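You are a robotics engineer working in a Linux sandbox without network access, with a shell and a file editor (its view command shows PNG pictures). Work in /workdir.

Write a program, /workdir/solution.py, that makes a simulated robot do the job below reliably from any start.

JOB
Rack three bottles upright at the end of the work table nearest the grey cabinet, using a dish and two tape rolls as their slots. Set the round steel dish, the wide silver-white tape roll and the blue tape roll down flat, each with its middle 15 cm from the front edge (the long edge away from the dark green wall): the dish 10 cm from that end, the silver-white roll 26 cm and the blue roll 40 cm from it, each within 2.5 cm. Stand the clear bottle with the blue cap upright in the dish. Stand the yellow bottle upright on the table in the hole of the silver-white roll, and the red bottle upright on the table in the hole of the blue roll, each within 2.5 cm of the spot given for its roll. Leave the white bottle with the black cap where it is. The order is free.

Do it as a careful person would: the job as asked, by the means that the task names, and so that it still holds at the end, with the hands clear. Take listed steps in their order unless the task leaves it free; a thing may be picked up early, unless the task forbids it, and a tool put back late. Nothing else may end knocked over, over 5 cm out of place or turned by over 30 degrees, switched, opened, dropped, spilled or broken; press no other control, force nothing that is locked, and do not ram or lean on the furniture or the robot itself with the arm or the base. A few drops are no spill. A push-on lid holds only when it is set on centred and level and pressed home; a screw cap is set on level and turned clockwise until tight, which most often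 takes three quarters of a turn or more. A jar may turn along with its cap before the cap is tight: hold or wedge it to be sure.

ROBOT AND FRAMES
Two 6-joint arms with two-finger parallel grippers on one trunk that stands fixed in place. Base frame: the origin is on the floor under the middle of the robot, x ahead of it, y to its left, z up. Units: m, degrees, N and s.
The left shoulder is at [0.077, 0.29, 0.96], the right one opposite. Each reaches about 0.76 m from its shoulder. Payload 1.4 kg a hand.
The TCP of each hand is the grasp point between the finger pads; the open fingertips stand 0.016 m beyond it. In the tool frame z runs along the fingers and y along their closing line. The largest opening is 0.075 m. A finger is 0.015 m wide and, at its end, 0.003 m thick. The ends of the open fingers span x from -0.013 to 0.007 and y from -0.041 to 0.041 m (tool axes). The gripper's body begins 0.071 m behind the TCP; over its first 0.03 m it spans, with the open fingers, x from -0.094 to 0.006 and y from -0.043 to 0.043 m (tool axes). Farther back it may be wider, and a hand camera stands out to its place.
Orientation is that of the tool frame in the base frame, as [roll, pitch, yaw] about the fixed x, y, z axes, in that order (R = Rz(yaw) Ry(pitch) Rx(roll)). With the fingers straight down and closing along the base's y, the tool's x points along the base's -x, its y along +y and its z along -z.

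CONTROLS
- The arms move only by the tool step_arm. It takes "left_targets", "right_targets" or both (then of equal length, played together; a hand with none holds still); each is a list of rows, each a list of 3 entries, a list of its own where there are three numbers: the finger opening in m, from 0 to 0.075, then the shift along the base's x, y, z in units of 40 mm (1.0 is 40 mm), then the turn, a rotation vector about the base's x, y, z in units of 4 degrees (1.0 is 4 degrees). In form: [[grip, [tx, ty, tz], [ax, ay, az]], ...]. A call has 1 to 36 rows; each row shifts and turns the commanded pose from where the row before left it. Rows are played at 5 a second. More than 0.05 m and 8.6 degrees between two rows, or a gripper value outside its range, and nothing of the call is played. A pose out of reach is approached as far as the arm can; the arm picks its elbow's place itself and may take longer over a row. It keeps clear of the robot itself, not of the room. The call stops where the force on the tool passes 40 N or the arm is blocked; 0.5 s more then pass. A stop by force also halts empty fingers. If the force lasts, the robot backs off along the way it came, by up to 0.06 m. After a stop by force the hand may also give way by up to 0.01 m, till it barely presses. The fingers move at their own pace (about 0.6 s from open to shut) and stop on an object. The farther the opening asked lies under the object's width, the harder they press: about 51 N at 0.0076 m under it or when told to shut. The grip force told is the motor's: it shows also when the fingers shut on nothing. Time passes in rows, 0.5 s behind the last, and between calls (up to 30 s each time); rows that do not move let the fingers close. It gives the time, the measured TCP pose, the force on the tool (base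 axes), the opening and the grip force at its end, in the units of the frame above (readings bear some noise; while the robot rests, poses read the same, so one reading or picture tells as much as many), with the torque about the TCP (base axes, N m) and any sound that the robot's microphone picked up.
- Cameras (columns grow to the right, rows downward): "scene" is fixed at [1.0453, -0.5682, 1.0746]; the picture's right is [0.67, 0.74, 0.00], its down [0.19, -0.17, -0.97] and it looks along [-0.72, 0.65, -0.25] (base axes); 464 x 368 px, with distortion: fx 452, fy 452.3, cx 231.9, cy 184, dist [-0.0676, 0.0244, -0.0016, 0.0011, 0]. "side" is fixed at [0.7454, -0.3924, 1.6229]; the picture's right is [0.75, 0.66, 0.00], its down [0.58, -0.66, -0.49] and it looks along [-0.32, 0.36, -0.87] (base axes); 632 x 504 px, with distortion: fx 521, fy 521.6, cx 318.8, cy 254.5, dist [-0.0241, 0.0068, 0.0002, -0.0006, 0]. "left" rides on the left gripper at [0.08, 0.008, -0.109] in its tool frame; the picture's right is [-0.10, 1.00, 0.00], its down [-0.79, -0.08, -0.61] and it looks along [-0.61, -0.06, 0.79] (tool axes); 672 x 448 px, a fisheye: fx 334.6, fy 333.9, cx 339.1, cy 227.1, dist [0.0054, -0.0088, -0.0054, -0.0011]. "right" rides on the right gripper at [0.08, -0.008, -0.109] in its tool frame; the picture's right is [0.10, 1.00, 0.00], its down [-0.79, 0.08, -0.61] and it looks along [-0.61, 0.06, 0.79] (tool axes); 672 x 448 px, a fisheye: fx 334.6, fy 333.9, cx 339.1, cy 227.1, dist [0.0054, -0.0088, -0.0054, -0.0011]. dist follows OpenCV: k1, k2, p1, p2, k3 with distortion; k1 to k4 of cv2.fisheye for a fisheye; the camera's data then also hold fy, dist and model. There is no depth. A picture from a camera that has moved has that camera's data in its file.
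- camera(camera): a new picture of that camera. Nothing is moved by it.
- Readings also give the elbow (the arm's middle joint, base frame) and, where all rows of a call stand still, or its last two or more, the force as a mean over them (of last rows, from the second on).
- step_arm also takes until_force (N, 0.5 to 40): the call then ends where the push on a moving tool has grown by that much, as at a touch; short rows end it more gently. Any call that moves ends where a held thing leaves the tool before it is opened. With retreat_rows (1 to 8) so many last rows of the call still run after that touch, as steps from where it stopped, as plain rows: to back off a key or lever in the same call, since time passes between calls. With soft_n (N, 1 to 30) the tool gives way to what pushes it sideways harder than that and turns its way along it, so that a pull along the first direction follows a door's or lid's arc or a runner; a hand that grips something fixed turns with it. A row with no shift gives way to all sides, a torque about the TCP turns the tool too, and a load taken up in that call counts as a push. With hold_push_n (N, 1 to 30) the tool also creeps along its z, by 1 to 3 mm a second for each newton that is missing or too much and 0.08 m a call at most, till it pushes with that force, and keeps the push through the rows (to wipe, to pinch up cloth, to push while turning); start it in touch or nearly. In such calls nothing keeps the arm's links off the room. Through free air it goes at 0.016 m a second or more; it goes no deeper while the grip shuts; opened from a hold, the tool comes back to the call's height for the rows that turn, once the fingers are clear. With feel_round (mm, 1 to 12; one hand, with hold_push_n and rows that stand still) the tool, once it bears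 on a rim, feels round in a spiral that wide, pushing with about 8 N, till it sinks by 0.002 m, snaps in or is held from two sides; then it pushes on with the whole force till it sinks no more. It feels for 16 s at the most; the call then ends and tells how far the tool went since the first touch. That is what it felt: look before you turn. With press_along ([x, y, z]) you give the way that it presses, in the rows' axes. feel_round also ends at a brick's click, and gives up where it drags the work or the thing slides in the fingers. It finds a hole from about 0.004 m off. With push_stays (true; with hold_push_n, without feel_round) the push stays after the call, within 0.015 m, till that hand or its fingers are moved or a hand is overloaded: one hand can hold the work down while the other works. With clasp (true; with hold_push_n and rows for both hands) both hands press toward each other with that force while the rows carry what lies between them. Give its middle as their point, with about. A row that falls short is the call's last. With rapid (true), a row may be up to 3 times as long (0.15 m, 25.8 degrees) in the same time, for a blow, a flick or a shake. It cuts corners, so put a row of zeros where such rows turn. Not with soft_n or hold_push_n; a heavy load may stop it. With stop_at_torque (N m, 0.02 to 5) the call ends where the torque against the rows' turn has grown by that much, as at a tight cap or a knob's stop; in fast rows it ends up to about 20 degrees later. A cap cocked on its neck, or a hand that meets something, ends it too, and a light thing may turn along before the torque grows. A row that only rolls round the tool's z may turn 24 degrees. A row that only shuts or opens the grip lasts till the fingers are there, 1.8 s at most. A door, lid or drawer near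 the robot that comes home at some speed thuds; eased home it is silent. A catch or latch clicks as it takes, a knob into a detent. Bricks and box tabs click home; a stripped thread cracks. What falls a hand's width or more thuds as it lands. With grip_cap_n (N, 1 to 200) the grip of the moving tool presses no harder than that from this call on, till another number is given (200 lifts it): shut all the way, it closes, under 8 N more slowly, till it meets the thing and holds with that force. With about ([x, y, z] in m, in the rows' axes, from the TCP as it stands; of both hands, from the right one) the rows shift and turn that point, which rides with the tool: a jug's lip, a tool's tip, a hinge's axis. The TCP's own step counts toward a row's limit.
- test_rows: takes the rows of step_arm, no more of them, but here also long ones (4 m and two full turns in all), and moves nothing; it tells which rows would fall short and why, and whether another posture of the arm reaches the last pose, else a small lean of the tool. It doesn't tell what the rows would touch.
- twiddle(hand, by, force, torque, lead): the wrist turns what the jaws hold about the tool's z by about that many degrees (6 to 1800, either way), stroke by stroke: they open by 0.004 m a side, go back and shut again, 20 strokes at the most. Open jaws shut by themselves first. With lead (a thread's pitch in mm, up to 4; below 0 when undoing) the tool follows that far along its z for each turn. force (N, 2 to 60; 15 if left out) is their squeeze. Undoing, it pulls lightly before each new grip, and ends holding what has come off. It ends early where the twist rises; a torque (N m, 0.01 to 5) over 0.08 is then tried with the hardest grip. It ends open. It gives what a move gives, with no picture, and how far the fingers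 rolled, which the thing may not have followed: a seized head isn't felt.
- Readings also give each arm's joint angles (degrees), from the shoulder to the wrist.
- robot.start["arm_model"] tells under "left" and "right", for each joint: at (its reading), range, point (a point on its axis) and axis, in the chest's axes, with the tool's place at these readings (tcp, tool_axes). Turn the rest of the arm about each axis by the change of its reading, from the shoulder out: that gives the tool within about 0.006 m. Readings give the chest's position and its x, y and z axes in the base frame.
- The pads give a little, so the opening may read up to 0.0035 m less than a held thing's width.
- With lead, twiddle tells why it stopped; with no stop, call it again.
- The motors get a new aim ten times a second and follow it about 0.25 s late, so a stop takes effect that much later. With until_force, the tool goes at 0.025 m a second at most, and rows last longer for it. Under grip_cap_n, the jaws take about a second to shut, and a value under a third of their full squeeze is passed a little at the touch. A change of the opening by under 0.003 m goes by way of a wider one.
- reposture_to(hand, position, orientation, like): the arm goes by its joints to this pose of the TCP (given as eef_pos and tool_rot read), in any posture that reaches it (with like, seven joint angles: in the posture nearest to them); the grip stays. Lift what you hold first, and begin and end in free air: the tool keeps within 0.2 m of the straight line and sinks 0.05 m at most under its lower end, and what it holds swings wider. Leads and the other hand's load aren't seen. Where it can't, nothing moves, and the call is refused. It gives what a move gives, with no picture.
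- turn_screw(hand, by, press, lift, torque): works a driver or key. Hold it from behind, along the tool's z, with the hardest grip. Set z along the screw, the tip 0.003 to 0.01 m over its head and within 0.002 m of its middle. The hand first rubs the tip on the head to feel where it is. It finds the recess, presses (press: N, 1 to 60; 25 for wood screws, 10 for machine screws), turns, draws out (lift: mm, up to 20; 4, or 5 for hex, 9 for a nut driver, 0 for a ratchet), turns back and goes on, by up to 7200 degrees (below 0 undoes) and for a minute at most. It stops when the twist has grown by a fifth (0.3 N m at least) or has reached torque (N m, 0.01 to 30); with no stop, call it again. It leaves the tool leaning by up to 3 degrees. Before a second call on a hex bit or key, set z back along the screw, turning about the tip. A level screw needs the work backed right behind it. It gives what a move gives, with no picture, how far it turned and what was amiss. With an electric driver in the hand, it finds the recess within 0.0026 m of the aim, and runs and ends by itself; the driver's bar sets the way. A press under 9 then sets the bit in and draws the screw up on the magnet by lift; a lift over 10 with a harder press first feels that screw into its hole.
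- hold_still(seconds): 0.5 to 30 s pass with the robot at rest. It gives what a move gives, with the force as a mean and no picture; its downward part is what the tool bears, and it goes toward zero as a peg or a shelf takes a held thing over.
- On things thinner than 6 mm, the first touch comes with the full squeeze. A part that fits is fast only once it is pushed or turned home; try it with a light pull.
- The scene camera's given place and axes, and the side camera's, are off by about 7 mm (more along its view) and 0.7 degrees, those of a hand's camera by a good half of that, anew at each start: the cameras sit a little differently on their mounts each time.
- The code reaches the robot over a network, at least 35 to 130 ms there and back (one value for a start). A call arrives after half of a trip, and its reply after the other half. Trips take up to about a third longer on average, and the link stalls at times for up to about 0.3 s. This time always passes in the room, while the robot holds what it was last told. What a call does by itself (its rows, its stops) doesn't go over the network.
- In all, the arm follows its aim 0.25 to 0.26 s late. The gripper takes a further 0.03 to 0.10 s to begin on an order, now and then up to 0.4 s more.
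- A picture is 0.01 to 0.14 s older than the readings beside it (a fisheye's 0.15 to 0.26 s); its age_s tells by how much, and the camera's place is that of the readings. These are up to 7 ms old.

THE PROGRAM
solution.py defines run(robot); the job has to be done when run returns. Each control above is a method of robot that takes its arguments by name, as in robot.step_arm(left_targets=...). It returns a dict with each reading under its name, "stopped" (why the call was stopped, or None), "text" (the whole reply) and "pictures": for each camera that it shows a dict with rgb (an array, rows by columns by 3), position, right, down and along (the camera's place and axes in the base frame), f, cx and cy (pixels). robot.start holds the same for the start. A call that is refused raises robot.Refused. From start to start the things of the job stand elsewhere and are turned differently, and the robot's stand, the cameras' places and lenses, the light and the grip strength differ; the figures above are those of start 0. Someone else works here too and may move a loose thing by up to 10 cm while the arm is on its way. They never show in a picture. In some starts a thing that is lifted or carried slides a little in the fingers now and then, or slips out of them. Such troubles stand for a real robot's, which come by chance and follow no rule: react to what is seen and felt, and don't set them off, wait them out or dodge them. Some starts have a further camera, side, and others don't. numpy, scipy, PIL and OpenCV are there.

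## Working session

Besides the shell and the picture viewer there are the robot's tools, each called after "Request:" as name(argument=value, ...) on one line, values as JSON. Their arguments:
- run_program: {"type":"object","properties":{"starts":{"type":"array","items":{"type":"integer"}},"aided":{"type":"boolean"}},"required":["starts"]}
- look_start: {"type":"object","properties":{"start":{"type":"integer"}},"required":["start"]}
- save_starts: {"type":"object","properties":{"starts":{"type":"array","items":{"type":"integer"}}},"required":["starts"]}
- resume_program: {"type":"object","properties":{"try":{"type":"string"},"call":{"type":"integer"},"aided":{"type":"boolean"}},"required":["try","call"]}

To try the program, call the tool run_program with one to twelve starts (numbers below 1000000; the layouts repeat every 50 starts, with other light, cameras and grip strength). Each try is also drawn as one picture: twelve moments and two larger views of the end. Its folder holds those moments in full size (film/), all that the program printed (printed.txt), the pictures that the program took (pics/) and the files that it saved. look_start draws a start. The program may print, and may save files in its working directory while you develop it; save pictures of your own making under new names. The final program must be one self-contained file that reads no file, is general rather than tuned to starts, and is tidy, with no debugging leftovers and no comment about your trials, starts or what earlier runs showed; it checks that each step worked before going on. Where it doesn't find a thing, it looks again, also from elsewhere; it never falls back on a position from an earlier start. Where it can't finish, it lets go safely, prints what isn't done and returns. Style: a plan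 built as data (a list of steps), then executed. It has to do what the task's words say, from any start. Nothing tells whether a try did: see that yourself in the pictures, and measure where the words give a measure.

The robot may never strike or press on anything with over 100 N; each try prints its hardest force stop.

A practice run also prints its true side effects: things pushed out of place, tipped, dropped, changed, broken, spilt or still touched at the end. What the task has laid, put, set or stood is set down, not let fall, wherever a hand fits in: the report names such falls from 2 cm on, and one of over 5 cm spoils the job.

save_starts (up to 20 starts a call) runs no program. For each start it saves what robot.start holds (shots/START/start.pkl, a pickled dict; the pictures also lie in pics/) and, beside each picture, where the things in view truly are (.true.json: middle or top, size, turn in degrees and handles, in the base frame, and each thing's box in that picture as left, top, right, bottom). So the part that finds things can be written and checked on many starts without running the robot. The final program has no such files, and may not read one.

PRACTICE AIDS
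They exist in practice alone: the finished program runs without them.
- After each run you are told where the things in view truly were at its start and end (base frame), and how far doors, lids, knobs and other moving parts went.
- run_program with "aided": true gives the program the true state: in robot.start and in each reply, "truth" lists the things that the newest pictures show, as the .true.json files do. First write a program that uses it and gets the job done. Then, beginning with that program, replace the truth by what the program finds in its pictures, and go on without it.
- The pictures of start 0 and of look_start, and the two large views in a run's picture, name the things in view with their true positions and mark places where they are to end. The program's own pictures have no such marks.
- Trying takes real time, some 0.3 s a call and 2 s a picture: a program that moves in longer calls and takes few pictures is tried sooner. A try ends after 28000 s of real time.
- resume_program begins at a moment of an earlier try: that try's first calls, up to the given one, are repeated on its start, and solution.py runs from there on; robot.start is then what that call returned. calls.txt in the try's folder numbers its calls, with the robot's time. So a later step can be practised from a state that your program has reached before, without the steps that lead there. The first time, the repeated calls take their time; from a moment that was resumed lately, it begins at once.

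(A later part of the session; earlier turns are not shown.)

```bash
cd /workdir; cat src/a_head.py src/b_arm.py
```

```text
"""Rack three bottles in a dish and two tape rolls at the cabinet end of the work table.

Seeing:   outlines of the things, the table and the fingers are fitted to every picture; one
          Kalman filter holds their places together with the errors of cameras and joints.
Planning: the job is a list of Steps (thing, hand, spot), ordered for reach and clearance.
Doing:    every stage of a step is checked by eye or by feel; after a surprise the hand is
          made safe, the table is surveyed and the rest of the list is planned again.
"""
import itertools
from collections import namedtuple
from contextlib import suppress
from functools import cache

import cv2
import numpy as np
from numpy.linalg import inv, norm
from scipy.spatial.transform import Rotation

DEG = np.pi / 180
X, Y, Z = np.eye(3)
FINGERS_DOWN = np.diag([-1.0, 1.0, -1.0])
HANDS = ("left", "right")
WIDE_OPEN = 0.075

TABLE_HEIGHT = 0.76
TABLE_BOARD = 0.03
FROM_FRONT = 0.15
FROM_END = {"dish": 0.10, "silver roll": 0.26, "blue roll": 0.40}
SLOT_OF = {"clear bottle": "dish", "yellow bottle": "silver roll", "red bottle": "blue roll"}
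JOB = (*FROM_END, *SLOT_OF)


class Upset(Exception):
    """Something is not as the running step expects it."""


# ---------------------------------------------------------------- geometry

def unit(v):
    return v / (norm(v, axis=-1, keepdims=True) + 1e-12)


def ramp(value, zero, one):
    return np.clip((value - zero) / (one - zero), 0, 1)


def xyz(x, y, z):
    return np.stack(np.broadcast_arrays(x, y, z), -1).astype(float)


def turn(vector):
    """Rotation matrices of rotation vectors."""
    vector = np.array(vector, float)
    return Rotation.from_rotvec(vector.reshape(-1, 3)).as_matrix().reshape(vector.shape + (3,))


def turn_between(a, b):
    """Rotation vectors, in base axes, that take poses a to poses b."""
    return Rotation.from_matrix(b[..., :3, :3] @ np.swapaxes(a[..., :3, :3], -1, -2)).as_rotvec()


def frame(axes, origin):
    axes, origin = np.asarray(axes, float), np.asarray(origin, float)
    pose = np.zeros(np.broadcast_shapes(axes.shape[:-2], origin.shape[:-1]) + (4, 4))
    pose[..., :3, :3], pose[..., :3, 3], pose[..., 3, 3] = axes, origin, 1
    return pose


def shift(vector):
    return frame(np.eye(3), vector)


def swing(vector, pivot):
    """The motion that turns by a rotation vector about a point."""
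    return frame(turn(vector), pivot) @ shift(-np.asarray(pivot))


def frame_of_axes(axes, origin):
    return frame(Rotation.from_matrix(np.transpose(axes)).as_matrix(), origin)


def rotate(pose, vectors):
    return vectors @ np.swapaxes(pose[..., :3, :3], -1, -2)


def carry(pose, points):
    return rotate(pose, points) + pose[..., None, :3, 3]


def local(pose, point):
    """A point in the frames of poses."""
    return np.einsum("...ji,...j->...i", pose[..., :3, :3], point - pose[..., :3, 3])


def apart(a, b):
    """Level distance between the origins of two poses."""
    return norm(a[..., :2, 3] - b[..., :2, 3], axis=-1)


def upright(pose):
    return pose[2, 2] > np.cos(7 * DEG)


def circle(count):
    angle = np.arange(count) * 2 * np.pi / count
    return xyz(np.cos(angle), np.sin(angle), 0)


def along_line(corners, spacing):
    """Points on a polyline and its direction at each."""
    points, directions = [], []
    for a, b in zip(np.array(corners, float), np.array(corners, float)[1:]):
        count = max(2, int(norm(b - a) / spacing))
        points += [a + (b - a) * (k + 0.5) / count for k in range(count)]
        directions += [unit(b - a)] * count
    return np.array(points), np.array(directions)


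# ---------------------------------------------------------------- what the things look like

GREY, DARK, BLUE, YELLOW, RED = range(5)
SPACING = 0.005


class Shape:
    """A solid of revolution that stands on its origin.

    profile: (radius, height) up its outside; rings: radii of further edges on its top;
    paint: (radius, height, rise of the normal in degrees, colour) of bands on its surface;
    hole, floor: radius and height of the hollow that takes a bottle.
    """

    def __init__(self, profile, paint, rings=(), hole=0.0, floor=0.0):
        self.profile = np.array(profile)
        self.radius, self.height = self.profile.max(0)
        self.hole, self.floor, self.middle = hole, floor, self.height / 2 * Z
        steps = np.diff(self.profile, axis=0)
        normals = np.vstack([[0, -1], unit(steps[:, ::-1] * [1, -1]), [0, 1]])
        corners = [(r, z, a, b) for (r, z), a, b in zip(profile, normals, normals[1:]) if b[1] > a[1]]
        corners += [(r, self.height, normals[-1], normals[-1]) for r in rings]
        self.rim, self.rim_way, self.below, self.above = np.swapaxes(
            [(r * e + z * Z, np.cross(Z, e), a[0] * e + a[1] * Z, b[0] * e + b[1] * Z)
             for r, z, a, b in corners for e in circle(max(20, int(2 * np.pi * r / SPACING)))], 0, 1)
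        self.flank = np.array(
            [(*point, *way, side) for a, b in zip(profile, profile[1:]) if b[1] - a[1] > SPACING
             for point, way in zip(*along_line([a, b], SPACING)) for side in (-1, 1)]).T
        self.spots = np.array([r * e + z * Z for r, z, _, _ in paint for e in circle(20)])
        self.facing = np.array([np.cos(a * DEG) * e + np.sin(a * DEG) * Z
                                for _, _, a, _ in paint for e in circle(20)])
        self.colours = np.repeat([band[3] for band in paint], 20)
        self.shell = np.array([self.radius_at(z) * e + z * Z for e in circle(20 if hole else 8)
                               for z in np.linspace(0, self.height, 2 if hole else 5)])

    def radius_at(self, height):
        return np.interp(height, self.profile[:, 1], self.profile[:, 0])

    def outline(self, eye):
        """Edge points, their directions and whether they show, for eyes in the shape's frame."""
        sight = eye[..., None, :] - self.rim
        below, above = (sight * self.below).sum(-1) > 0, (sight * self.above).sum(-1) > 0
        rim_shows = np.where(self.rim[:, 2] >= self.height, below | above, below ^ above)
        r, z, dr, dz, side = self.flank
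        cosine = (r + dr / dz * (eye[..., 2:] - z)) / (np.hypot(eye[..., :1], eye[..., 1:2]) + 1e-9)
        angle = np.arctan2(eye[..., 1:2], eye[..., :1]) + side * np.arccos(cosine.clip(-1, 1))
        c, s = np.cos(angle), np.sin(angle)
        return (np.concatenate([self.rim + 0 * sight, xyz(r * c, r * s, z)], -2),
                np.concatenate([self.rim_way + 0 * sight, xyz(dr * c, dr * s, dz)], -2),
                np.concatenate([rim_shows, abs(cosine) < 1], -1))

    def spots_show(self, eye):
        return (unit(eye[..., None, :] - self.spots) * self.facing).sum(-1) > 0.25

    def hides(self, points, eye, margin):
        """Whether the shape, grown by margin, lies between the eye and each point."""
        sight, ball = eye - points, np.hypot(self.radius, self.height / 2) + 0.005
        nearest = ((self.middle - points) * sight).sum(-1, keepdims=True) / (sight * sight).sum(-1, keepdims=True)
        hidden = norm(points + nearest.clip(0, 1) * sight - self.middle, axis=-1) < ball
        points, sight, nearest = points[hidden], sight[hidden], nearest[hidden]
        span = ball / norm(sight, axis=1, keepdims=True)
        ends = ([self.profile[0, 1], self.height + max(margin, 0)] - points[:, 2:]) / (sight[:, 2:] + 1e-9)
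        first, last = ends.clip(nearest - span, nearest + span).T
        part = np.linspace(first, last, 24)
        x, y, z = np.moveaxis(points + part[..., None] * sight, -1, 0)
        reach = np.hypot(x, y)
        inside = (reach < self.radius_at(z) + margin) & (reach >= self.hole - margin) & (part > 0.01)
        hidden[hidden] = inside.any(0) & (first != last)
        return hidden

    def distance(self, points):
        """Rough distance of points from the shape, below zero inside it."""
        r, z = np.hypot(points[..., 0], points[..., 1]), points[..., 2]
        if self.hole:
            blocks = [(np.maximum(r - self.radius, self.hole - r), z - self.height)]
        else:
            blocks = [(r - radius, np.maximum(z - top, -z)) for radius, top in self.profile[[3, 4, -1]]]
        return np.min([np.where((a > 0) & (b > 0), np.hypot(a, b), np.maximum(a, b)) for a, b in blocks], 0)


def small_bottle(colour):
    profile = [(0.019, 0), (0.022, 0.003), (0.022, 0.094), (0.0212, 0.099), (0.018, 0.105),
               (0.012, 0.111), (0.012, 0.131)]
    paint = [(0.022, 0.012, 0, colour), (0.022, 0.083, 0, colour), (0.022, 0.091, 0, colour),
             (0.0195, 0.102, 30, colour), (0.012, 0.122, 0, DARK)]
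    return Shape(profile, paint)


SHAPES = {
    "blue roll": Shape([(0.0562, 0), (0.0562, 0.0247)], rings=(0.038, 0.041), hole=0.038,
                       paint=[(0.046, 0.0247, 90, BLUE), (0.052, 0.0247, 90, BLUE), (0.0562, 0.014, 0, BLUE)]),
    "yellow bottle": small_bottle(YELLOW),
    "red bottle": small_bottle(RED),
    "clear bottle": Shape([(0.0285, 0), (0.032, 0.004), (0.032, 0.108), (0.0302, 0.116), (0.0222, 0.132),
                           (0.0132, 0.148), (0.015, 0.152), (0.015, 0.171)],
                          paint=[(0.032, 0.04, 0, GREY), (0.032, 0.08, 0, GREY), (0.026, 0.124, 28, GREY),
                                 (0.015, 0.163, 0, BLUE), (0.009, 0.171, 90, BLUE)]),
    "white bottle": small_bottle(GREY),
    "silver roll": Shape([(0.0577, 0), (0.0577, 0.048)], rings=(0.0378,), hole=0.038,
                         paint=[(0.046, 0.048, 90, GREY), (0.053, 0.048, 90, GREY)]),
    "dish": Shape([(0.0635, 0.011), (0.0752, 0.041)], hole=0.064, floor=0.014,
                  paint=[(0.035, 0.041, 90, GREY), (0.06, 0.041, 90, GREY)]),
}

# Edges of the table in its own frame: origin at the corner, x across it, y off the cabinet end.
FRONT_EDGE = along_line([(0, -0.01, -0.001), (0, -1.0, -0.001)], 0.01)
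FRONT_UNDERSIDE = along_line([(0, -0.01, -TABLE_BOARD), (0, -1.0, -TABLE_BOARD)], 0.01)
END_EDGE = along_line([(0.01, -0.0015, -0.001), (0.7, -0.0015, -0.001)], 0.008)

# A finger in the tool frame, y counted from its pad: the edges that its camera sees, and its hull.
FINGER_EDGES = (
    [(0.007, 0.0036, 0.0084), (0.007, 0.0072, -0.012), (0.007, 0.0138, -0.0283),
     (0.007, 0.0211, -0.0456), (0.007, 0.0239, -0.0537)],
    [(-0.0147, 0.0007, 0.0074), (-0.0202, 0.0007, 0.0002), (-0.0396, 0.0007, -0.0303)],
    [(0.0067, 0.0008, 0.0149), (0.0067, 0.0014, 0.0149), (0.0067, 0.002, 0.0149)])
FINGER_HULL = np.array(
    [(0.007, 0, 0.016), (0.007, 0.003, 0.016), (-0.011, 0, 0.016), (-0.011, 0.003, 0.016),
     (0.007, 0.025, -0.054), (-0.058, 0, -0.054), (0.007, 0, -0.072), (0.007, 0.027, -0.072)])
PALM_HULL = np.array(list(itertools.product((-0.094, 0.008), (-0.05, 0.05), (-0.06, -0.13))))


def beside_pad(points, gap, side):
    return (np.array(points) + gap / 2 * Y) * [1, side, 1]


def gripper_balls(gap):
    """Balls (x, y, z, radius in the tool frame) that cover fingers, palm, camera and wrist."""
    finger = np.array(
        [(0.003, 0.001, 0.012, 0.004), (-0.008, 0.001, 0.012, 0.004), (0.002, 0.002, -0.001, 0.005),
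         (-0.015, 0.002, -0.001, 0.005), (0, 0.004, -0.016, 0.007), (-0.022, 0.004, -0.016, 0.007),
         (-0.002, 0.008, -0.032, 0.01), (-0.03, 0.008, -0.032, 0.01), (-0.004, 0.013, -0.048, 0.012)]
        + [(x, 0.013, -0.06, 0.014) for x in (-0.004, -0.024, -0.044, -0.064, -0.084)])
    rest = [(x, y, -0.072, 0.016) for x in (-0.008, -0.044, -0.08) for y in (-0.036, -0.012, 0.012, 0.036)]
    rest += [(0.088, 0, -0.12, 0.024), (0.055, 0, -0.12, 0.012), (0.03, 0, -0.12, 0.012),
             (0.005, 0, -0.12, 0.012), (-0.048, 0, -0.11, 0.04), (-0.044, 0, -0.19, 0.075)]
    fingers = [np.c_[beside_pad(finger[:, :3], gap, side), finger[:, 3]] for side in (-1, 1)]
    return np.vstack(fingers + [rest])


# ---------------------------------------------------------------- arms

class Arm:
    """Kinematics and latest readings of one arm."""

    MARGIN = np.array([4, 4, 16, 3, 4, 5]) * DEG
    FRICTION = np.array([0.2, 0.6, 0.4, 0.25, 0.3, 0.25]) * DEG    # how far a moving joint trails its aim

    def __init__(self, hand, start):
        model, real = start["arm_model"][hand], [0, 1, 3, 4, 5, 6]
        chest = np.array(start["chest position"])
        self.hand = hand
        self.zero = np.radians(model["at"])[real]
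        self.low, self.high = np.radians(model["range"])[real].T
        self.points = np.array(model["point"])[real] + chest
        self.axes = unit(np.array(model["axis"])[real])
        self.home = frame_of_axes(model["tool_axes"], model["tcp"] + chest)

        # Restate the chain pointing ahead, with the three wrist axes square to each other.
        square = np.array([0, 20, 80, 80, 90, 0]) * DEG
        links = self.links(square)
        self.points = carry(links, self.points[:, None])[:, 0]
        self.axes = rotate(links, self.axes[:, None])[:, 0]
        self.home, self.zero = links[-1] @ self.home, square
        self.wrist = self.points[5] + self.axes[5] * (self.axes[5] @ (self.points[4] - self.points[5]))
        self.low[2] = self.solve(frame(FINGERS_DOWN, 2 * X))[2]    # the stretched elbow
        self.bias, self.trim = np.zeros(6), np.eye(4)    # the tool truly is at trim @ tool(joints + bias)
        self.lag = np.zeros(6)                           # aims less the readings
        self.grip = WIDE_OPEN
        self.read(start)

    def read(self, reply):
        axes = Rotation.from_euler("xyz", reply[self.hand + "_tool_rot"], degrees=True).as_matrix()
        self.joints = self.solve(frame(axes, reply[self.hand + "_eef_pos"]))
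        self.gap = reply[self.hand + "_finger_gap"]
        self.support = reply.get(self.hand + "_mean force", reply[self.hand + "_ft_force"])[2]

    def links(self, joints):
        """The motion of each link from where it is at the zero posture."""
        motions = swing((joints - self.zero)[..., None] * self.axes, self.points)
        return np.array(list(itertools.accumulate(np.moveaxis(motions, -3, 0), np.matmul)))

    def tool(self, joints):
        return self.links(joints)[-1] @ self.home

    def solve(self, tool):
        """Joint angles for tool poses; the elbow ends stretched where a pose is too far."""
        def in_plane(point):
            return point[0] - self.points[0, 0] + 1j * point[2]

        wrist = carry(tool, local(self.home, self.wrist)[None])[..., 0, :] - self.points[0] * [1, 1, 0]
        heading = np.arctan2(wrist[..., 1], wrist[..., 0])
        basis = np.array([self.axes[3], self.axes[4], np.cross(self.axes[3], self.axes[4])])
        m = basis @ turn(-heading[..., None] * Z) @ tool[..., :3, :3] @ self.home[:3, :3].T @ basis.T
        pitch = np.arctan2(-m[..., 1, 2], m[..., 2, 2])
        sideways = np.arcsin(m[..., 0, 2].clip(-1, 1))
        roll = np.arctan2(-m[..., 0, 1], m[..., 0, 0]) * np.sign(basis[2] @ self.axes[5])
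        shoulder, elbow, cuff = map(in_plane, self.points[1:4])
        upper, fore = elbow - shoulder, cuff - elbow
        span = (np.hypot(wrist[..., 0], wrist[..., 1]) + 1j * wrist[..., 2] - shoulder
                - (in_plane(self.wrist) - cuff) * np.exp(-1j * pitch))
        cosine = (abs(span) ** 2 - abs(upper) ** 2 - abs(fore) ** 2) / (2 * abs(upper * fore))
        bend = np.angle(fore / upper) + np.arccos(np.clip(cosine, -1, 1))
        lean = np.angle((upper + fore * np.exp(-1j * bend)) / span)
        return self.zero + np.stack(
            [heading * np.sign(self.axes[0, 2]), lean, bend, pitch - lean - bend, sideways, roll], -1)

    def trim_for(self, offset):
        """The shift that makes up for offsets of the joints at the square posture, where positions read true."""
        return shift((self.home - self.tool(self.zero + offset))[:3, 3])

    def aim(self, tool):
        """The joint readings at true tool poses."""
        return self.solve(inv(self.trim) @ tool) - self.bias

    def slack(self, tool):
        """The least angle that any joint has left before its margin, as read or truly."""
        joints = np.array([self.aim(tool), self.solve(tool)])
        return (np.minimum(joints - self.low, self.high - joints) - self.MARGIN).min((0, -1))

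    def misreading(self, tool):
        """How far the reading lies from true tool poses; where that is very far, the robot deems the arm blocked."""
        return norm((self.tool(self.aim(tool)) - tool)[..., :3, 3], axis=-1)

    def reach(self, tool):
        """True tool poses, leaned outward about the grasp point as far as the arm needs."""
        outward = unit(np.cross(tool[..., :3, 3] - self.points[0], Z))
        low, high = self.low + 0.85 * self.MARGIN, self.high - self.MARGIN / 2
        for _ in range(16):
            joints = np.array([self.aim(tool), self.solve(tool)])
            lean = np.maximum(0.5 * (joints[..., 3] - high[3]), low[2] - joints[..., 2]).max(0).clip(0, 8 * DEG)
            if lean.max() < 0.1 * DEG:
                break
            tool = swing(lean[..., None] * outward, tool[..., :3, 3]) @ tool
        return self.tool(joints[1])

    def lead(self, joints):
        """Tool poses to aim at, so that the joints pass through these angles in spite of friction."""
        lags = [self.lag]
        for step in np.diff(joints, axis=0):
            self.lag = (self.lag + (4 * step).clip(-self.FRICTION, self.FRICTION)).clip(-self.FRICTION, self.FRICTION)
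            lags.append(self.lag)
        return self.tool(joints + lags)
```

```bash
cd /workdir; sed -n 1,330p src/c_see.py
```

```text
# ---------------------------------------------------------------- pictures

class View:
    """One picture: its lens, and maps of its edges and colours."""

    WAYS = 12

    def __init__(self, camera, picture):
        self.camera, self.lens = camera, picture
        rgb = cv2.GaussianBlur(np.asarray(picture["rgb"], np.float32), (0, 0), 0.8)
        self.covered = np.zeros(rgb.shape[:2], np.uint8)
        lab = cv2.cvtColor(rgb / 255, cv2.COLOR_RGB2Lab)
        self.du = cv2.Sobel(lab, cv2.CV_32F, 1, 0, scale=1 / 8)
        self.dv = cv2.Sobel(lab, cv2.CV_32F, 0, 1, scale=1 / 8)
        uu, vv, uv = (cv2.GaussianBlur(np.einsum("ijk,ijk->ij", a, b), (0, 0), 1.2)
                      for a, b in ((self.du, self.du), (self.dv, self.dv), (self.du, self.dv)))
        contrast = np.hypot(uu - vv, 2 * uv) + 1e-6
        strength = contrast / (contrast + 4) * (contrast / (uu + vv + 1e-5)) ** 2
        self.edges = []
        for angle in np.arange(self.WAYS, dtype=np.float32) * 2 * np.pi / self.WAYS:
            agree = np.maximum(0, (np.cos(angle) * (uu - vv) + np.sin(angle) * 2 * uv) / contrast)
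            self.edges.append(strength * agree * agree * agree)
        self.spread = {}

        red, green, blue = np.moveaxis(np.log(rgb + 8), -1, 0)
        a, b = red - green, green - blue
        self.warmth = a + b
        self.glare = ramp(rgb.min(-1), 160, 210)
        self.burnt = rgb.min(-1) > 230
        self.paint = np.stack([
            ramp(np.hypot(a - 0.12, b - 0.1), 0.45, 0.3) * ramp(lab[..., 0], 14, 22),
            ramp(lab[..., 0], 42, 28),
            ramp(a + 2 * b, -0.1, -0.3),
            ramp(b - 2 * a, -0.2, 0.1) * ramp(b, 0.4, 0.65),
            ramp(a - 0.6 * b, 0.4, 0.55)], -1)

    def pixels(self, points):
        """Where points, given in the camera's frame, are in the picture."""
        lens, k = self.lens, self.lens.get("dist", np.zeros(5))
        x, y, z = np.moveaxis(points, -1, 0)
        if lens.get("model") == "fisheye":
            r = np.hypot(x, y) + 1e-12
            angle = np.minimum(np.arctan2(r, z), 1.45)
            s = angle * angle
            scale = angle * (1 + s * (k[0] + s * (k[1] + s * (k[2] + s * k[3])))) / r
            u, v = x * scale, y * scale
        else:
            z = np.maximum(z, 0.5 * np.hypot(x, y) + 1e-6)
            x, y = x / z, y / z
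            s = x * x + y * y
            scale = 1 + s * (k[0] + s * (k[1] + s * k[4]))
            u = x * scale + 2 * k[2] * x * y + k[3] * (s + 2 * x * x)
            v = y * scale + 2 * k[3] * x * y + k[2] * (s + 2 * y * y)
        return np.stack([lens["f"] * u + lens["cx"], lens.get("fy", lens["f"]) * v + lens["cy"]], -1)

    def strokes(self, points, directions):
        """Pixels of edge points and the normals of the edges there."""
        at = self.pixels(points)
        way = unit(self.pixels(points + 1e-4 * directions) - at)
        return at, way[..., ::-1] * [1, -1]

    def index(self, at):
        rows, columns = self.covered.shape
        at = np.rint(at).astype(int)
        return at[..., 1].clip(0, rows - 1), at[..., 0].clip(0, columns - 1)

    def cover(self, hulls, margin):
        """Mask the picture's border and these convex bodies, given in the camera's frame."""
        mask = np.zeros_like(self.covered)
        part = np.linspace(0, 1, 5)[:, None, None, None]
        for hull in hulls:
            points = (hull[:, None] * part + hull * (1 - part)).reshape(-1, 3)
            points = points[points[:, 2] > 0.005]
            if len(points) > 2:
                cv2.fillConvexPoly(mask, cv2.convexHull(np.rint(self.pixels(points)).astype(np.int32)), 1)
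        mask = cv2.dilate(mask, np.ones((2 * margin + 1,) * 2, np.uint8))
        mask[:3] = mask[-3:] = mask[:, :3] = mask[:, -3:] = 1
        if self.lens.get("model") == "fisheye":
            v, u = np.indices(mask.shape)
            mask[np.hypot(u - self.lens["cx"], v - self.lens["cy"]) > 0.99 * self.lens["f"]] = 1
        self.covered = mask

    def open_at(self, at):
        return self.covered[self.index(at)] == 0

    def painted(self, at, colours):
        return self.paint[(*self.index(at), colours)]

    def edge_near(self, at, normals, radius):
        """How clear an edge with this normal lies within radius pixels, from 0 to 1."""
        if radius not in self.spread:
            disc = cv2.getStructuringElement(cv2.MORPH_ELLIPSE, (2 * radius + 1,) * 2)
            self.spread[radius] = np.array(
                [cv2.GaussianBlur(cv2.dilate(e, disc), (0, 0), 0.3 + radius / 2) for e in self.edges])
        way = np.rint(np.arctan2(normals[..., 1], normals[..., 0]) * self.WAYS / np.pi).astype(int)
        return self.spread[radius][(way % self.WAYS, *self.index(at))]

    def snap(self, at, normals, reach):
        """Distance along each normal to the likeliest edge, and how clear that edge is."""
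        steps = np.arange(-int(5 * reach + 4), int(5 * reach + 4) + 1) / 2
        probe = (at[:, None] + steps[:, None] * normals[:, None]).astype(np.float32)
        du, dv = (cv2.remap(d, probe, None, cv2.INTER_LINEAR) for d in (self.du, self.dv))
        nu, nv = normals.T[..., None, None]
        across, along = ((du * nu + dv * nv) ** 2).sum(-1), ((du * nv - dv * nu) ** 2).sum(-1)
        slope = cv2.GaussianBlur(np.sqrt(across), (5, 1), 1.0)
        before, here, after = slope[:, :-2], slope[:, 1:-1], slope[:, 2:]
        clear = (across / (across + 2) * (across / (across + along + 1e-9)) ** 4)[:, 1:-1]
        clear = clear * (here > before) * (here >= after)
        offset = steps[1:-1] + ((before - after) / np.minimum(before - 2 * here + after, -1e-6)).clip(-1, 1) / 4
        best = np.arange(len(at)), (clear * np.sqrt(here) * np.exp(-(offset / (reach + 0.5)) ** 2 / 2)).argmax(1)
        return offset[best], clear[best]


def camera_pose(picture):
    return frame_of_axes([picture["right"], picture["down"], picture["along"]], picture["position"])


def mean_where(values, chosen):
    return (values * chosen).sum(-1) / np.maximum(chosen.sum(-1), 1)


# ---------------------------------------------------------------- where everything is

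Sighting = namedtuple("Sighting", "share match")    # part of the outline in view; how well it fits


def merit(sightings):
    share, match = np.reshape(list(sightings), (-1, 2)).T
    return share @ match / max(share.sum(), 1e-6)


class Scene:
    """Places of the things, the table and the cameras, and the errors of the joint readings.

    The filter's state is a small motion (shift, turn) of each body in the frame that it is fixed
    in, and for each arm a lasting offset and a passing play of its six joints.
    """

    OFFSET = np.array([0.6, 0.7, 0.7, 3.6, 2.2, 3.0]) * DEG
    PLAY = np.array([0.2, 0.25, 0.3, 0.7, 0.6, 0.5]) * DEG
    SURE, FOUND, DOUBTED, GONE = 0.72, 0.5, 0.45, 0.2

    def __init__(self, arms, pictures):
        self.arms = arms
        self.random = np.random.default_rng(0)
        names = ["table", *SHAPES, *pictures, *itertools.product(HANDS, ("offset", "play"))]
        self.part = {name: slice(6 * k, 6 * k + 6) for k, name in enumerate(names)}
        self.size = 6 * len(names)
        self.covariance = np.zeros((self.size, self.size))
        self.pose, self.holder, self.error, self.mount = {}, {}, {}, {}
        self.missing, self.sightings, self.table_votes = set(SHAPES), {}, 0
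        self.strayed = set()       # things that got lost and so may no longer stand upright
        self.calibrated = set()    # hand cameras whose seat on the mount is known
        self.oriented = set()      # cameras of which a picture has been fitted
        for camera, picture in pictures.items():
            if camera in HANDS:
                self.mount[camera] = inv(arms[camera].tool(arms[camera].joints)) @ camera_pose(picture)
                self.put(camera, self.mount[camera], np.diag([0.0045] * 3 + [0.3 * DEG] * 3), camera)
                for kind, spread in (("offset", self.OFFSET), ("play", self.PLAY)):
                    self.error[camera, kind] = np.zeros(6)
                    self.loosen((camera, kind), np.diag(spread))
            else:
                self.put(camera, camera_pose(picture), np.diag([0.006] * 3 + [0.5 * DEG] * 3))

    # -- state

    def loosen(self, name, spread, keep=1.0):
        part = self.part[name]
        self.covariance[part] *= keep
        self.covariance[:, part] *= keep
        self.covariance[part, part] += spread @ spread.T

    def put(self, name, pose, spread, holder=None):
        self.pose[name], self.holder[name] = pose, holder
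        self.loosen(name, spread, keep=0.0)
        self.missing.discard(name)

    def lay(self, name, pose, spread):
        loose = 0 if upright(pose) else 1
        self.put(name, pose, np.diag([spread, spread, 0.01 * loose] + [6 * DEG * loose] * 3))

    def sway(self, name, slide, tilt):
        """Spread of a held thing that may slide along the pads and tilt about the grasp point."""
        spread = np.diag([slide, 0.3 * slide, 1.5 * slide, 0.7 * tilt, tilt, 0.7 * tilt])
        spread[:3, 3:] = np.cross(spread[3:, 3:], self.pose[name][:3, 3]).T
        return spread

    def take(self, name, hand):
        self.put(name, inv(self.tool(hand)) @ self.pose[name], np.zeros((6, 6)), hand)
        self.loosen(name, self.sway(name, 0.004, 4 * DEG) + np.diag([0, 0.003, 0, 0, 0, 0]))
        self.strayed.discard(name)

    def release(self, name):
        pose = self.place(name)
        lying = pose[2, 2] < np.cos(60 * DEG)
        self.lay(name, pose if lying else self.standing(name, pose[:2, 3]), 0.006)
        if lying:
            self.strayed.add(name)

    def lose(self, name):
        if self.holder[name]:
            self.release(name)
        self.missing.add(name)
        self.strayed.add(name)

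    def load(self, hand):
        return next((name for name in SHAPES if self.holder.get(name) == hand), None)

    def known(self):
        return [name for name in SHAPES if name not in self.missing]

    def layout(self):
        """Poses of the things on the table, as last seen."""
        return {name: self.pose[name] for name in SHAPES if name in self.pose and not self.holder[name]}

    def standing(self, name, spots):
        """Upright poses of a thing at these spots, on the table or on the floor of the dish."""
        height = TABLE_HEIGHT
        if not SHAPES[name].hole and "dish" in self.layout():
            height = height + SHAPES["dish"].floor * (norm(spots - self.pose["dish"][:2, 3], axis=-1) < 0.05)
        return shift(xyz(spots[..., 0], spots[..., 1], height))

    def toppled(self, name, guesses):
        """Poses from rows of (x, y, bearing, tilt, share of the height of the slot that it may lean on)."""
        shape = SHAPES[name]
        x, y, bearing, tilt, raised = np.moveaxis(guesses, -1, 0)
        middles = frame(turn(xyz(-tilt * np.sin(bearing), tilt * np.cos(bearing), 0)), xyz(x, y, 0))
        poses, prop = middles @ shift(-shape.middle), 0
        for other, pose in self.layout().items():
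            if other != name and SHAPES[other].hole and not shape.hole:
                prop = np.maximum(prop, SHAPES[other].height * (apart(middles, pose) < SHAPES[other].radius))
        poses[..., 2, 3] += TABLE_HEIGHT + prop * raised.clip(0, 1) - carry(poses, shape.shell)[..., 2].min(-1)
        return poses

    def joint_errors(self, hand, change=None):
        """The offset and the play of an arm's joints."""
        keys = (hand, "offset"), (hand, "play")
        return [self.error[key] + (0 if change is None else change[self.part[key]]) for key in keys]

    def tool(self, hand, change=None):
        """Where the tool truly is."""
        arm, (offset, play) = self.arms[hand], self.joint_errors(hand, change)
        return arm.trim_for(offset) @ arm.tool(arm.joints + offset + play)

    def changed(self, name, change):
        if change is None:
            return self.pose[name]
        motion = change[self.part[name]]
        return frame(turn(motion[3:]) @ self.pose[name][:3, :3], self.pose[name][:3, 3] + motion[:3])

    def place(self, name, change=None):
        """A body's pose in the base frame."""
        pose = self.changed(name, change)
        return self.tool(self.holder[name], change) @ pose if self.holder[name] else pose

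    def commit(self, change, covariance):
        self.pose = {name: self.changed(name, change) for name in self.pose}
        self.error = {key: value + change[self.part[key]] for key, value in self.error.items()}
        self.covariance = covariance
        for hand, arm in self.arms.items():
            offset, play = self.joint_errors(hand)
            arm.bias, arm.trim = offset + play, arm.trim_for(offset)

    def twists(self, name, hand, change):
        """How a body, or a bare hand, moves (velocity at the origin, turn) with each number of the state."""
        twists, axes = np.zeros((self.size, 6)), np.eye(3)
        if hand:
            arm, (offset, play) = self.arms[hand], self.joint_errors(hand, change)
            links = arm.trim_for(offset) @ arm.links(arm.joints + offset + play)
            hinges, ways = carry(links, arm.points[:, None])[:, 0], rotate(links, arm.axes[:, None])[:, 0]
            twists[self.part[hand, "offset"]] = twists[self.part[hand, "play"]] = np.c_[np.cross(hinges, ways), ways]
            twists[self.part[hand, "offset"], :3] -= np.cross(arm.axes, arm.home[:3, 3] - arm.points)
            axes = (links[-1] @ arm.home)[:3, :3].T
        if name in self.pose:
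            origin = self.place(name, change)[:3, 3]
            twists[self.part[name]] = np.block([[axes, 0 * axes], [np.cross(origin, axes), axes]])
        return twists

    # -- what a picture should show

    def cover_robot(self, view):
        to_camera, hulls = inv(self.place(view.camera)), []
        cube = np.array(list(itertools.product((-1, 1), repeat=3)))
        for hand, arm in self.arms.items():
            tool = self.tool(hand)
            parts = [beside_pad(FINGER_HULL, arm.gap, side) for side in (-1, 1)] + [PALM_HULL]
            if hand != view.camera:
                parts = [(part[:, None] + 0.008 * cube[::3]).reshape(-1, 3) for part in parts[:2]]
                parts += [cube * [0.06, 0.075, 0.025] + [-0.044, 0, -0.068],
                          cube * [0.07, 0.025, 0.02] + [0.04, 0, -0.12]]
                joints = carry(arm.links(arm.solve(tool)), arm.points[:, None])[:, 0]
                spine = np.vstack([joints[1:], carry(tool, np.array([[-0.044, 0, -0.11]]))])
                hulls += [np.vstack([a + 0.04 * cube, b + 0.04 * cube]) for a, b in zip(spine, spine[1:])]
            hulls += [carry(tool, part) for part in parts]
        view.cover([carry(to_camera, hull) for hull in hulls], 4)

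    def unhidden(self, name, points, eye, places):
        """Whether points of a body are clear of the things at these places, itself included."""
        clear = np.ones(points.shape[:-1], bool)
        for other, pose in places.items():
            margin = -0.001 if other == name else 0.002
            clear &= ~SHAPES[other].hides(carry(inv(pose), points), local(pose, eye), margin)
        return clear

    def drawing(self, view, name, change):
        """A body's edge points and directions and its paint spots and colours, in the camera's frame.

        Only what no thing hides is given; last comes the number of edge points before that choice.
        """
        camera = self.place(view.camera, change)
        eye, spots, colours = camera[:3, 3], np.zeros((0, 3)), np.zeros(0, int)
        places = {other: self.place(other, change) for other in self.known()}
        if name in SHAPES:
            shape, pose = SHAPES[name], places[name]
            points, directions, shows = shape.outline(local(pose, eye))
            lines = [(points[shows], directions[shows])]
            shows = shape.spots_show(local(pose, eye))
            spots, colours = shape.spots[shows], shape.colours[shows]
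        elif name == "table":
            pose = self.place(name, change)
            lines = [FRONT_EDGE, END_EDGE] + [FRONT_UNDERSIDE] * int(local(pose, eye)[0] < 0)
        else:
            pose, places = self.tool(view.camera, change), {}
            lines = [along_line(beside_pad(edge, self.arms[view.camera].gap, side), 0.003)
                     for edge in FINGER_EDGES for side in (-1, 1)]
        points, directions = map(np.vstack, zip(*lines))
        edge_clear, spot_clear = (self.unhidden(name, carry(pose, p), eye, places) for p in (points, spots))
        seen = inv(camera) @ pose
        return (carry(seen, points[edge_clear]), rotate(seen, directions[edge_clear]),
                carry(seen, spots[spot_clear]), colours[spot_clear], len(points))
```

```bash
cd /workdir; sed -n 331,630p src/c_see.py
```

```text
    def flow(self, view, name, points, change):
        """How the pixels of a body's points move with the state: an array [point, 2, state]."""
        camera = self.place(view.camera, change)
        twists = (self.twists(name, self.holder.get(name, view.camera), change)
                  - self.twists(view.camera, self.holder[view.camera], change))
        slopes = (view.pixels(points[:, None] + 1e-5 * camera[:3, :3]) - view.pixels(points)[:, None]) / 1e-5
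        slopes = np.swapaxes(slopes, 1, 2)
        return np.concatenate([slopes, np.cross(carry(camera, points)[:, None], slopes)], -1) @ twists.T

    # -- fitting

    def rough_fit(self, view, names, change, rounds):
        """Try random states within the filter's doubt and keep the one that suits the picture best."""
        values, vectors = np.linalg.eigh(self.covariance)
        root = vectors * np.sqrt(values.clip(0))
        for scale, radius in rounds:
            trials = scale * self.random.standard_normal((1500, self.size)) @ root.T
            trials[0] = 0
            score = np.zeros(len(trials))
            for name in names:
                points, directions, spots, colours, _ = self.drawing(view, name, change)
                points, directions, spots, colours = points[::2], directions[::2], spots[::2], colours[::2]
                at, normals = view.strokes(points, directions)
                at = at + np.moveaxis(self.flow(view, name, points, change) @ trials.T, -1, 0)
                score += ((view.edge_near(at, normals, radius) - 0.4) * view.open_at(at)).sum(-1)
                at = view.pixels(spots) + np.moveaxis(self.flow(view, name, spots, change) @ trials.T, -1, 0)
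                score += ((view.painted(at, colours) - 0.5) * view.open_at(at)).sum(-1)
            change = change + trials[score.argmax()]
        return change

    def fine_fit(self, view, names, change, reaches=(4, 3, 2, 1.5, 1, 1)):
        """Pull the outlines onto the picture's edges; gives the change of state and its covariance."""
        covariance = self.covariance
        for reach in reaches:
            rows = []
            for name in names:
                points, directions = self.drawing(view, name, change)[:2]
                at, normals = view.strokes(points, directions)
                free = view.open_at(at)
                if free.any():
                    offset, clear = view.snap(at[free], normals[free], reach)
                    slopes = np.einsum("pi,pis->ps", normals[free], self.flow(view, name, points[free], change))
                    spacing = SPACING * view.lens["f"] / norm(points[free], axis=1)
                    rows.append((slopes, offset, clear * np.minimum(spacing / 20, 0.3)))
            if not rows:
                return 0 * change, self.covariance
            slopes, offset, trust = map(np.concatenate, zip(*rows))
            wanted = offset + slopes @ change
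            for _ in range(3):
                weight = trust / reach ** 2 / (1 + ((wanted - slopes @ change) / reach) ** 2) ** 2
                information = slopes.T @ (slopes * weight[:, None])
                covariance = np.linalg.solve(np.eye(self.size) + self.covariance @ information, self.covariance)
                change = covariance @ (slopes.T @ (weight * wanted))
        return change, (covariance + covariance.T) / 2

    def best_fit(self, view, names, change, rounds):
        """Fit from the present belief and, as long as that is not plainly right, from rough searches too."""
        best, top = change, -1
        for start, enough in ((change, 0.78), (None, 0.65), (None, 0.6), (None, 0)):
            fit = self.fine_fit(view, names, self.rough_fit(view, names, change, rounds) if start is None else start)[0]
            value = merit(self.judge(view, name, fit) for name in names)
            if value > top:
                best, top = fit, value
            if top > enough or not names:
                break
        return best

    def fit_alone(self, view, name, change, rounds):
        """Fit one body while all else stays as it is."""
        before, own = (self.pose, self.error, self.covariance), np.zeros(self.size)
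        own[self.part[name]] = 1
        self.commit(change * (1 - own), self.covariance * np.outer(own, own))
        change = change * (1 - own) + self.best_fit(view, [name], 0 * change, rounds)
        self.pose, self.error, covariance = before
        self.commit(0 * change, covariance)
        return change

    def judge(self, view, name, change):
        points, directions, spots, colours, count = self.drawing(view, name, change)
        at, normals = view.strokes(points, directions)
        free = view.open_at(at)
        if free.sum() < 12:
            return Sighting(0.0, 0.0)
        offset, clear = view.snap(at[free], normals[free], 1)
        allowed = 0.9 + 0.0004 * view.lens["f"] / norm(points[free], axis=1)
        hits = (abs(offset) < allowed) & (clear > 0.3)
        telling = hits | ~view.burnt[view.index(at[free])]
        at = view.pixels(spots)
        paint = self.paint_match(view, at, colours, view.open_at(at), 1.0)
        return Sighting(telling.sum() / count, mean_where(hits, telling) * paint)

    @staticmethod
    def paint_match(view, at, colours, shows, benefit):
        """How well the worst of a thing's colours shows; one out of sight or lost in glare counts as benefit."""
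        painted, worst = view.painted(at, colours), 1.0
        telling = np.maximum(painted, 1 - view.glare[view.index(at)])
        for colour in set(colours):
            chosen = shows & (colours == colour)
            share = ((painted * chosen).sum(-1) + 2 * benefit) / ((telling * chosen).sum(-1) + 2)
            worst = np.minimum(worst, ramp(share, -0.6 if colour == DARK else 0.05, 0.65))
        return worst

    # -- finding

    def likeness(self, view, name, poses, change, radius):
        """How much the picture looks like the thing at each of these poses; far from its last place counts less."""
        shape, camera = SHAPES[name], self.place(view.camera, change)
        eye, seen = camera[:3, 3], inv(camera) @ poses
        near = 1 - 0.25 * ramp(apart(poses, self.place(name)), 0.13, 0.3) if name in self.pose else 1
        at = view.pixels(carry(seen, shape.spots))
        shows = shape.spots_show(local(poses, eye)) & view.open_at(at)
        if radius is None:
            return near * self.paint_match(view, at, shape.colours, shows, 0.2)
        others = {other: self.place(other, change) for other in self.known() if other != name}
        shows &= self.unhidden(name, carry(poses, shape.spots), eye, others)
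        paint = self.paint_match(view, at, shape.colours, shows, 0.2)
        points, directions, faces = (part[:, ::2] for part in shape.outline(local(poses, eye)))
        at, normals = view.strokes(carry(seen, points)[faces], rotate(seen, directions)[faces])
        clear = view.open_at(at) & self.unhidden(name, carry(poses, points)[faces], eye, others)
        edges = np.zeros(faces.shape)
        edges[faces] = np.where(clear, view.edge_near(at, normals, radius), 0.3)
        return near * paint * mean_where(edges, faces)

    def search_standing(self, view, name, change):
        """The upright pose on the table at which the picture looks most like the thing."""
        step = 0.008
        spots = np.stack(np.meshgrid(np.arange(0.2, 0.8, step), np.arange(-0.65, 0.65, step)), -1).reshape(-1, 2)
        poses = self.standing(name, spots)
        if "table" in self.pose:
            across, off_end, _ = local(self.pose["table"], poses[:, :3, 3]).T
            poses = poses[(across > 0) & (across < 0.4) & (off_end < 0)]
        paint = self.likeness(view, name, poses, change, None)
        poses = poses[np.argsort(-paint)[:min(3000, (paint > 0.35).sum())]]
        if not len(poses):
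            return None
        nudges = np.array(list(itertools.product((-1, -0.5, 0, 0.5, 1), repeat=2)))
        for radius, keep in zip((8, 3) if view.camera in HANDS else (3, 1), (30, 4)):
            best = poses[np.argsort(-self.likeness(view, name, poses, change, radius))[:keep]]
            step /= 2
            poses = self.standing(name, (best[:, None, :2, 3] + step * nudges).reshape(-1, 2))
        return poses[self.likeness(view, name, poses, change, 1).argmax()]

    def search_toppled(self, view, name, change):
        """The leaning or lying pose, near its last place, at which the picture looks most like the thing."""
        count, most = 24000, 60 * DEG if SHAPES[name].hole else 150 * DEG
        spots = self.pose[name][:2, 3] + self.random.normal(size=(count, 2)) * self.random.uniform(0.01, 0.2, (count, 1))
        guesses = np.c_[spots, self.random.uniform((0, 8 * DEG, -0.3), (2 * np.pi, most, 1.2), (count, 3))]
        guesses[:, 3] = np.minimum(guesses[:, 3], 90 * DEG)
        wide, narrow = (8, 3) if view.camera in HANDS else (3, 1)
        for radius, keep in ((None, 3000), (wide, 48)):
            guesses = guesses[np.argsort(-self.likeness(view, name, self.toppled(name, guesses), change, radius))[:keep]]
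        spread = np.array([0.008, 0.008, 10 * DEG, 8 * DEG, 0.3])
        for scale, radius in ((1, wide), (0.6, narrow), (0.4, narrow), (0.25, 1), (0.15, 1)):
            nudges = scale * spread * self.random.normal(size=(len(guesses), 1200 // len(guesses), 5))
            nudges[:, 0] = 0
            trials = guesses[:, None] + nudges
            scores = self.likeness(view, name, self.toppled(name, trials.reshape(-1, 5)), change, radius)
            scores = scores.reshape(len(guesses), -1)
            better = np.argsort(-scores.max(1))[:len(guesses) // 2]
            guesses = trials[better, scores.argmax(1)[better]]
        pose = self.toppled(name, guesses[0])
        return None if upright(pose) else pose

    def find(self, view, name, change):
        """Search the picture for a thing that is missing or does not show well where it is believed to be."""
        share = self.sightings[name].share
        searches = [(self.search_standing, self.FOUND)] + [(self.search_toppled, 0.6)] * (name in self.strayed)
        for search, needed in searches:
            pose = search(view, name, change) if self.sightings[name].match < self.SURE else None
            if pose is not None:
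                if name not in self.missing and apart(pose, self.pose[name]) > 0.15:
                    needed = 0.68
                change = self.try_at(view, name, pose, change, max(needed, self.sightings[name].match + 0.12))
        if share > 0.5 and self.sightings[name].match < self.GONE:
            self.lose(name)
        return change

    def try_at(self, view, name, pose, change, needed):
        """Believe the thing to be at this pose if the picture bears that out."""
        before = dict(self.pose), dict(self.holder), set(self.missing), self.covariance
        self.covariance = 0 * self.covariance
        self.lay(name, pose, 0.01)
        change = change.copy()
        change[self.part[name]] = 0
        self.covariance = before[3].copy()
        self.lay(name, pose, 0.03)
        sighting = self.judge(view, name, change)
        if sighting.match > 0.2:
            names = [other for other in self.known() if other == name or self.sightings[other].match > self.GONE]
            fitted = self.fine_fit(view, names + ["table"] * ("table" in self.pose), change, (2, 1.5, 1))[0]
            sighting = self.judge(view, name, fitted)
            if sighting.share > 0.4 and sighting.match > needed:
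                self.sightings[name] = sighting
                return fitted
        self.pose, self.holder, self.missing, self.covariance = before
        return change

    def table_corner(self, view, change):
        """Look outward from the things for the two lines where the table's wood ends; far views don't count."""
        camera = self.place(view.camera, change)
        places = {name: self.place(name, change) for name in self.known()}

        def pixels(points):
            return view.pixels(carry(inv(camera), points))

        def warmth(points):
            return view.warmth[view.index(pixels(points))]

        x, y, _ = np.transpose([pose[:3, 3] for pose in places.values()])
        corner = xyz(x.min(), y.max(), TABLE_HEIGHT)
        wood = np.median(warmth(corner + xyz(*np.meshgrid(np.linspace(0, 0.2, 9), np.linspace(-0.3, 0.1, 15)), 0)))
        for outward, lengthwise, span, far in ((Y, X, (0.0, 0.3), 0.5), (-X, Y, (-0.6, -0.02), 0.2)):
            distances = np.arange(0.01, far, 0.002)
            lines = corner + distances[:, None, None] * outward + np.linspace(*span, 50)[:, None] * lengthwise
            beside = np.array([lines + distance * outward for distance in (-0.012, 0.02, 0.09)])
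            shows = (view.open_at(pixels(beside)) & self.unhidden("table", beside, camera[:3, 3], places))[:2].all(0)
            within, beyond = warmth(beside[0]), warmth(beside[1:]).max(0)
            votes = (view.edge_near(*view.strokes(carry(inv(camera), lines), rotate(inv(camera), lengthwise)), 3)
                     * ramp(within - beyond, 0, 0.2) * ramp(within / wood, 0.5, 0.8))
            score = mean_where(votes, shows) * (shows.sum(-1) >= 15)
            if score.max() < 0.3:
                return None
            first = np.argmax(score > 0.7 * score.max())
            corner = corner + distances[first + score[first:first + 20].argmax()] * outward
        return shift(corner) if apart(shift(corner), camera) < 0.48 else None

    def find_table(self, view, change):
        """Let the picture vote on the table's corner; a belief that is outvoted gives way."""
        corner = self.table_corner(view, change)
        if corner is not None and self.table_votes:
            self.table_votes += 1 if apart(corner, self.pose["table"]) < 0.035 else -1
        if corner is not None and not self.table_votes:
            self.put("table", corner, np.diag([0.02, 0.01, 0, 0, 0, DEG]))
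            self.table_votes = 1
            return self.fit_alone(view, "table", change, ((1.0, 3), (0.3, 1)))
        return change

    def calibrate(self, view):
        """Find how a hand's camera sits on its mount from the outline of the fingers."""
        view.cover([], 0)
        change = self.rough_fit(view, ["fingers"], np.zeros(self.size), ((1.3, 8), (0.6, 3), (0.25, 3)))
        change, covariance = self.fine_fit(view, ["fingers"], change)
        if self.judge(view, "fingers", change).match > 0.7:
            self.commit(change, covariance)
            self.calibrated.add(view.camera)

    def observe(self, camera, picture):
        """Take in one picture; afterwards sightings tells what it showed of each thing."""
        view = View(camera, picture)
        self.sightings = {name: Sighting(0.0, 0.0) for name in (*SHAPES, "table")}
        rounds = ((1.0, 8), (0.5, 3), (0.25, 3))
        if camera in HANDS:
            arm = self.arms[camera]
            arm.joints = arm.solve(camera_pose(picture) @ inv(self.mount[camera]))
            self.error[camera, "play"] *= 0.6
            self.loosen((camera, "play"), 0.8 * np.diag(self.PLAY), keep=0.6)
            self.commit(np.zeros(self.size), self.covariance)
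            if camera not in self.calibrated:
                self.calibrate(view)
            if camera not in self.oriented:
                rounds = ((1.6, 8), (1.0, 8), (0.5, 8), (0.25, 3), (0.12, 3))
        self.cover_robot(view)
        load = self.load(camera)
        resting = [name for name in self.known() if not self.holder[name]]
        for name in resting:
            self.loosen(name, np.diag([0.001, 0.001, 0, 0, 0, 0]))

        names = resting + ["table"] * ("table" in self.pose)
        change = self.best_fit(view, names, np.zeros(self.size), rounds)
        if load:
            self.loosen(load, self.sway(load, 0.004, 3 * DEG))
            change = self.fit_alone(view, load, change, ((2.0, 8), *rounds))
        for name in names + [load] * bool(load):
            self.sightings[name] = self.judge(view, name, change)

        anchored = camera not in HANDS or not names or any(self.sightings[n].match > self.FOUND for n in names)
        for name in list(SHAPES) * (2 if self.missing - self.strayed else 1) if anchored else ():
            share, match = self.sightings[name]
            enough = self.SURE if name in self.strayed else self.DOUBTED
            if name in self.missing or (name in resting and share > 0.2 and match < enough):
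                change = self.find(view, name, change)
        if self.table_votes < 2 and camera in HANDS and anchored and len(self.known()) > 2:
            change = self.find_table(view, change)

        names = [name for name in self.known() if self.sightings[name].match > self.GONE]
        names += ["table"] * ("table" in self.pose)
        change, covariance = self.fine_fit(view, names, change, (3, 2, 1.5, 1, 1))
        for name in names:
            self.sightings[name] = self.judge(view, name, change)
        if merit(self.sightings[name] for name in names) > self.FOUND:
            self.commit(change, covariance)
            self.oriented.add(camera)
```

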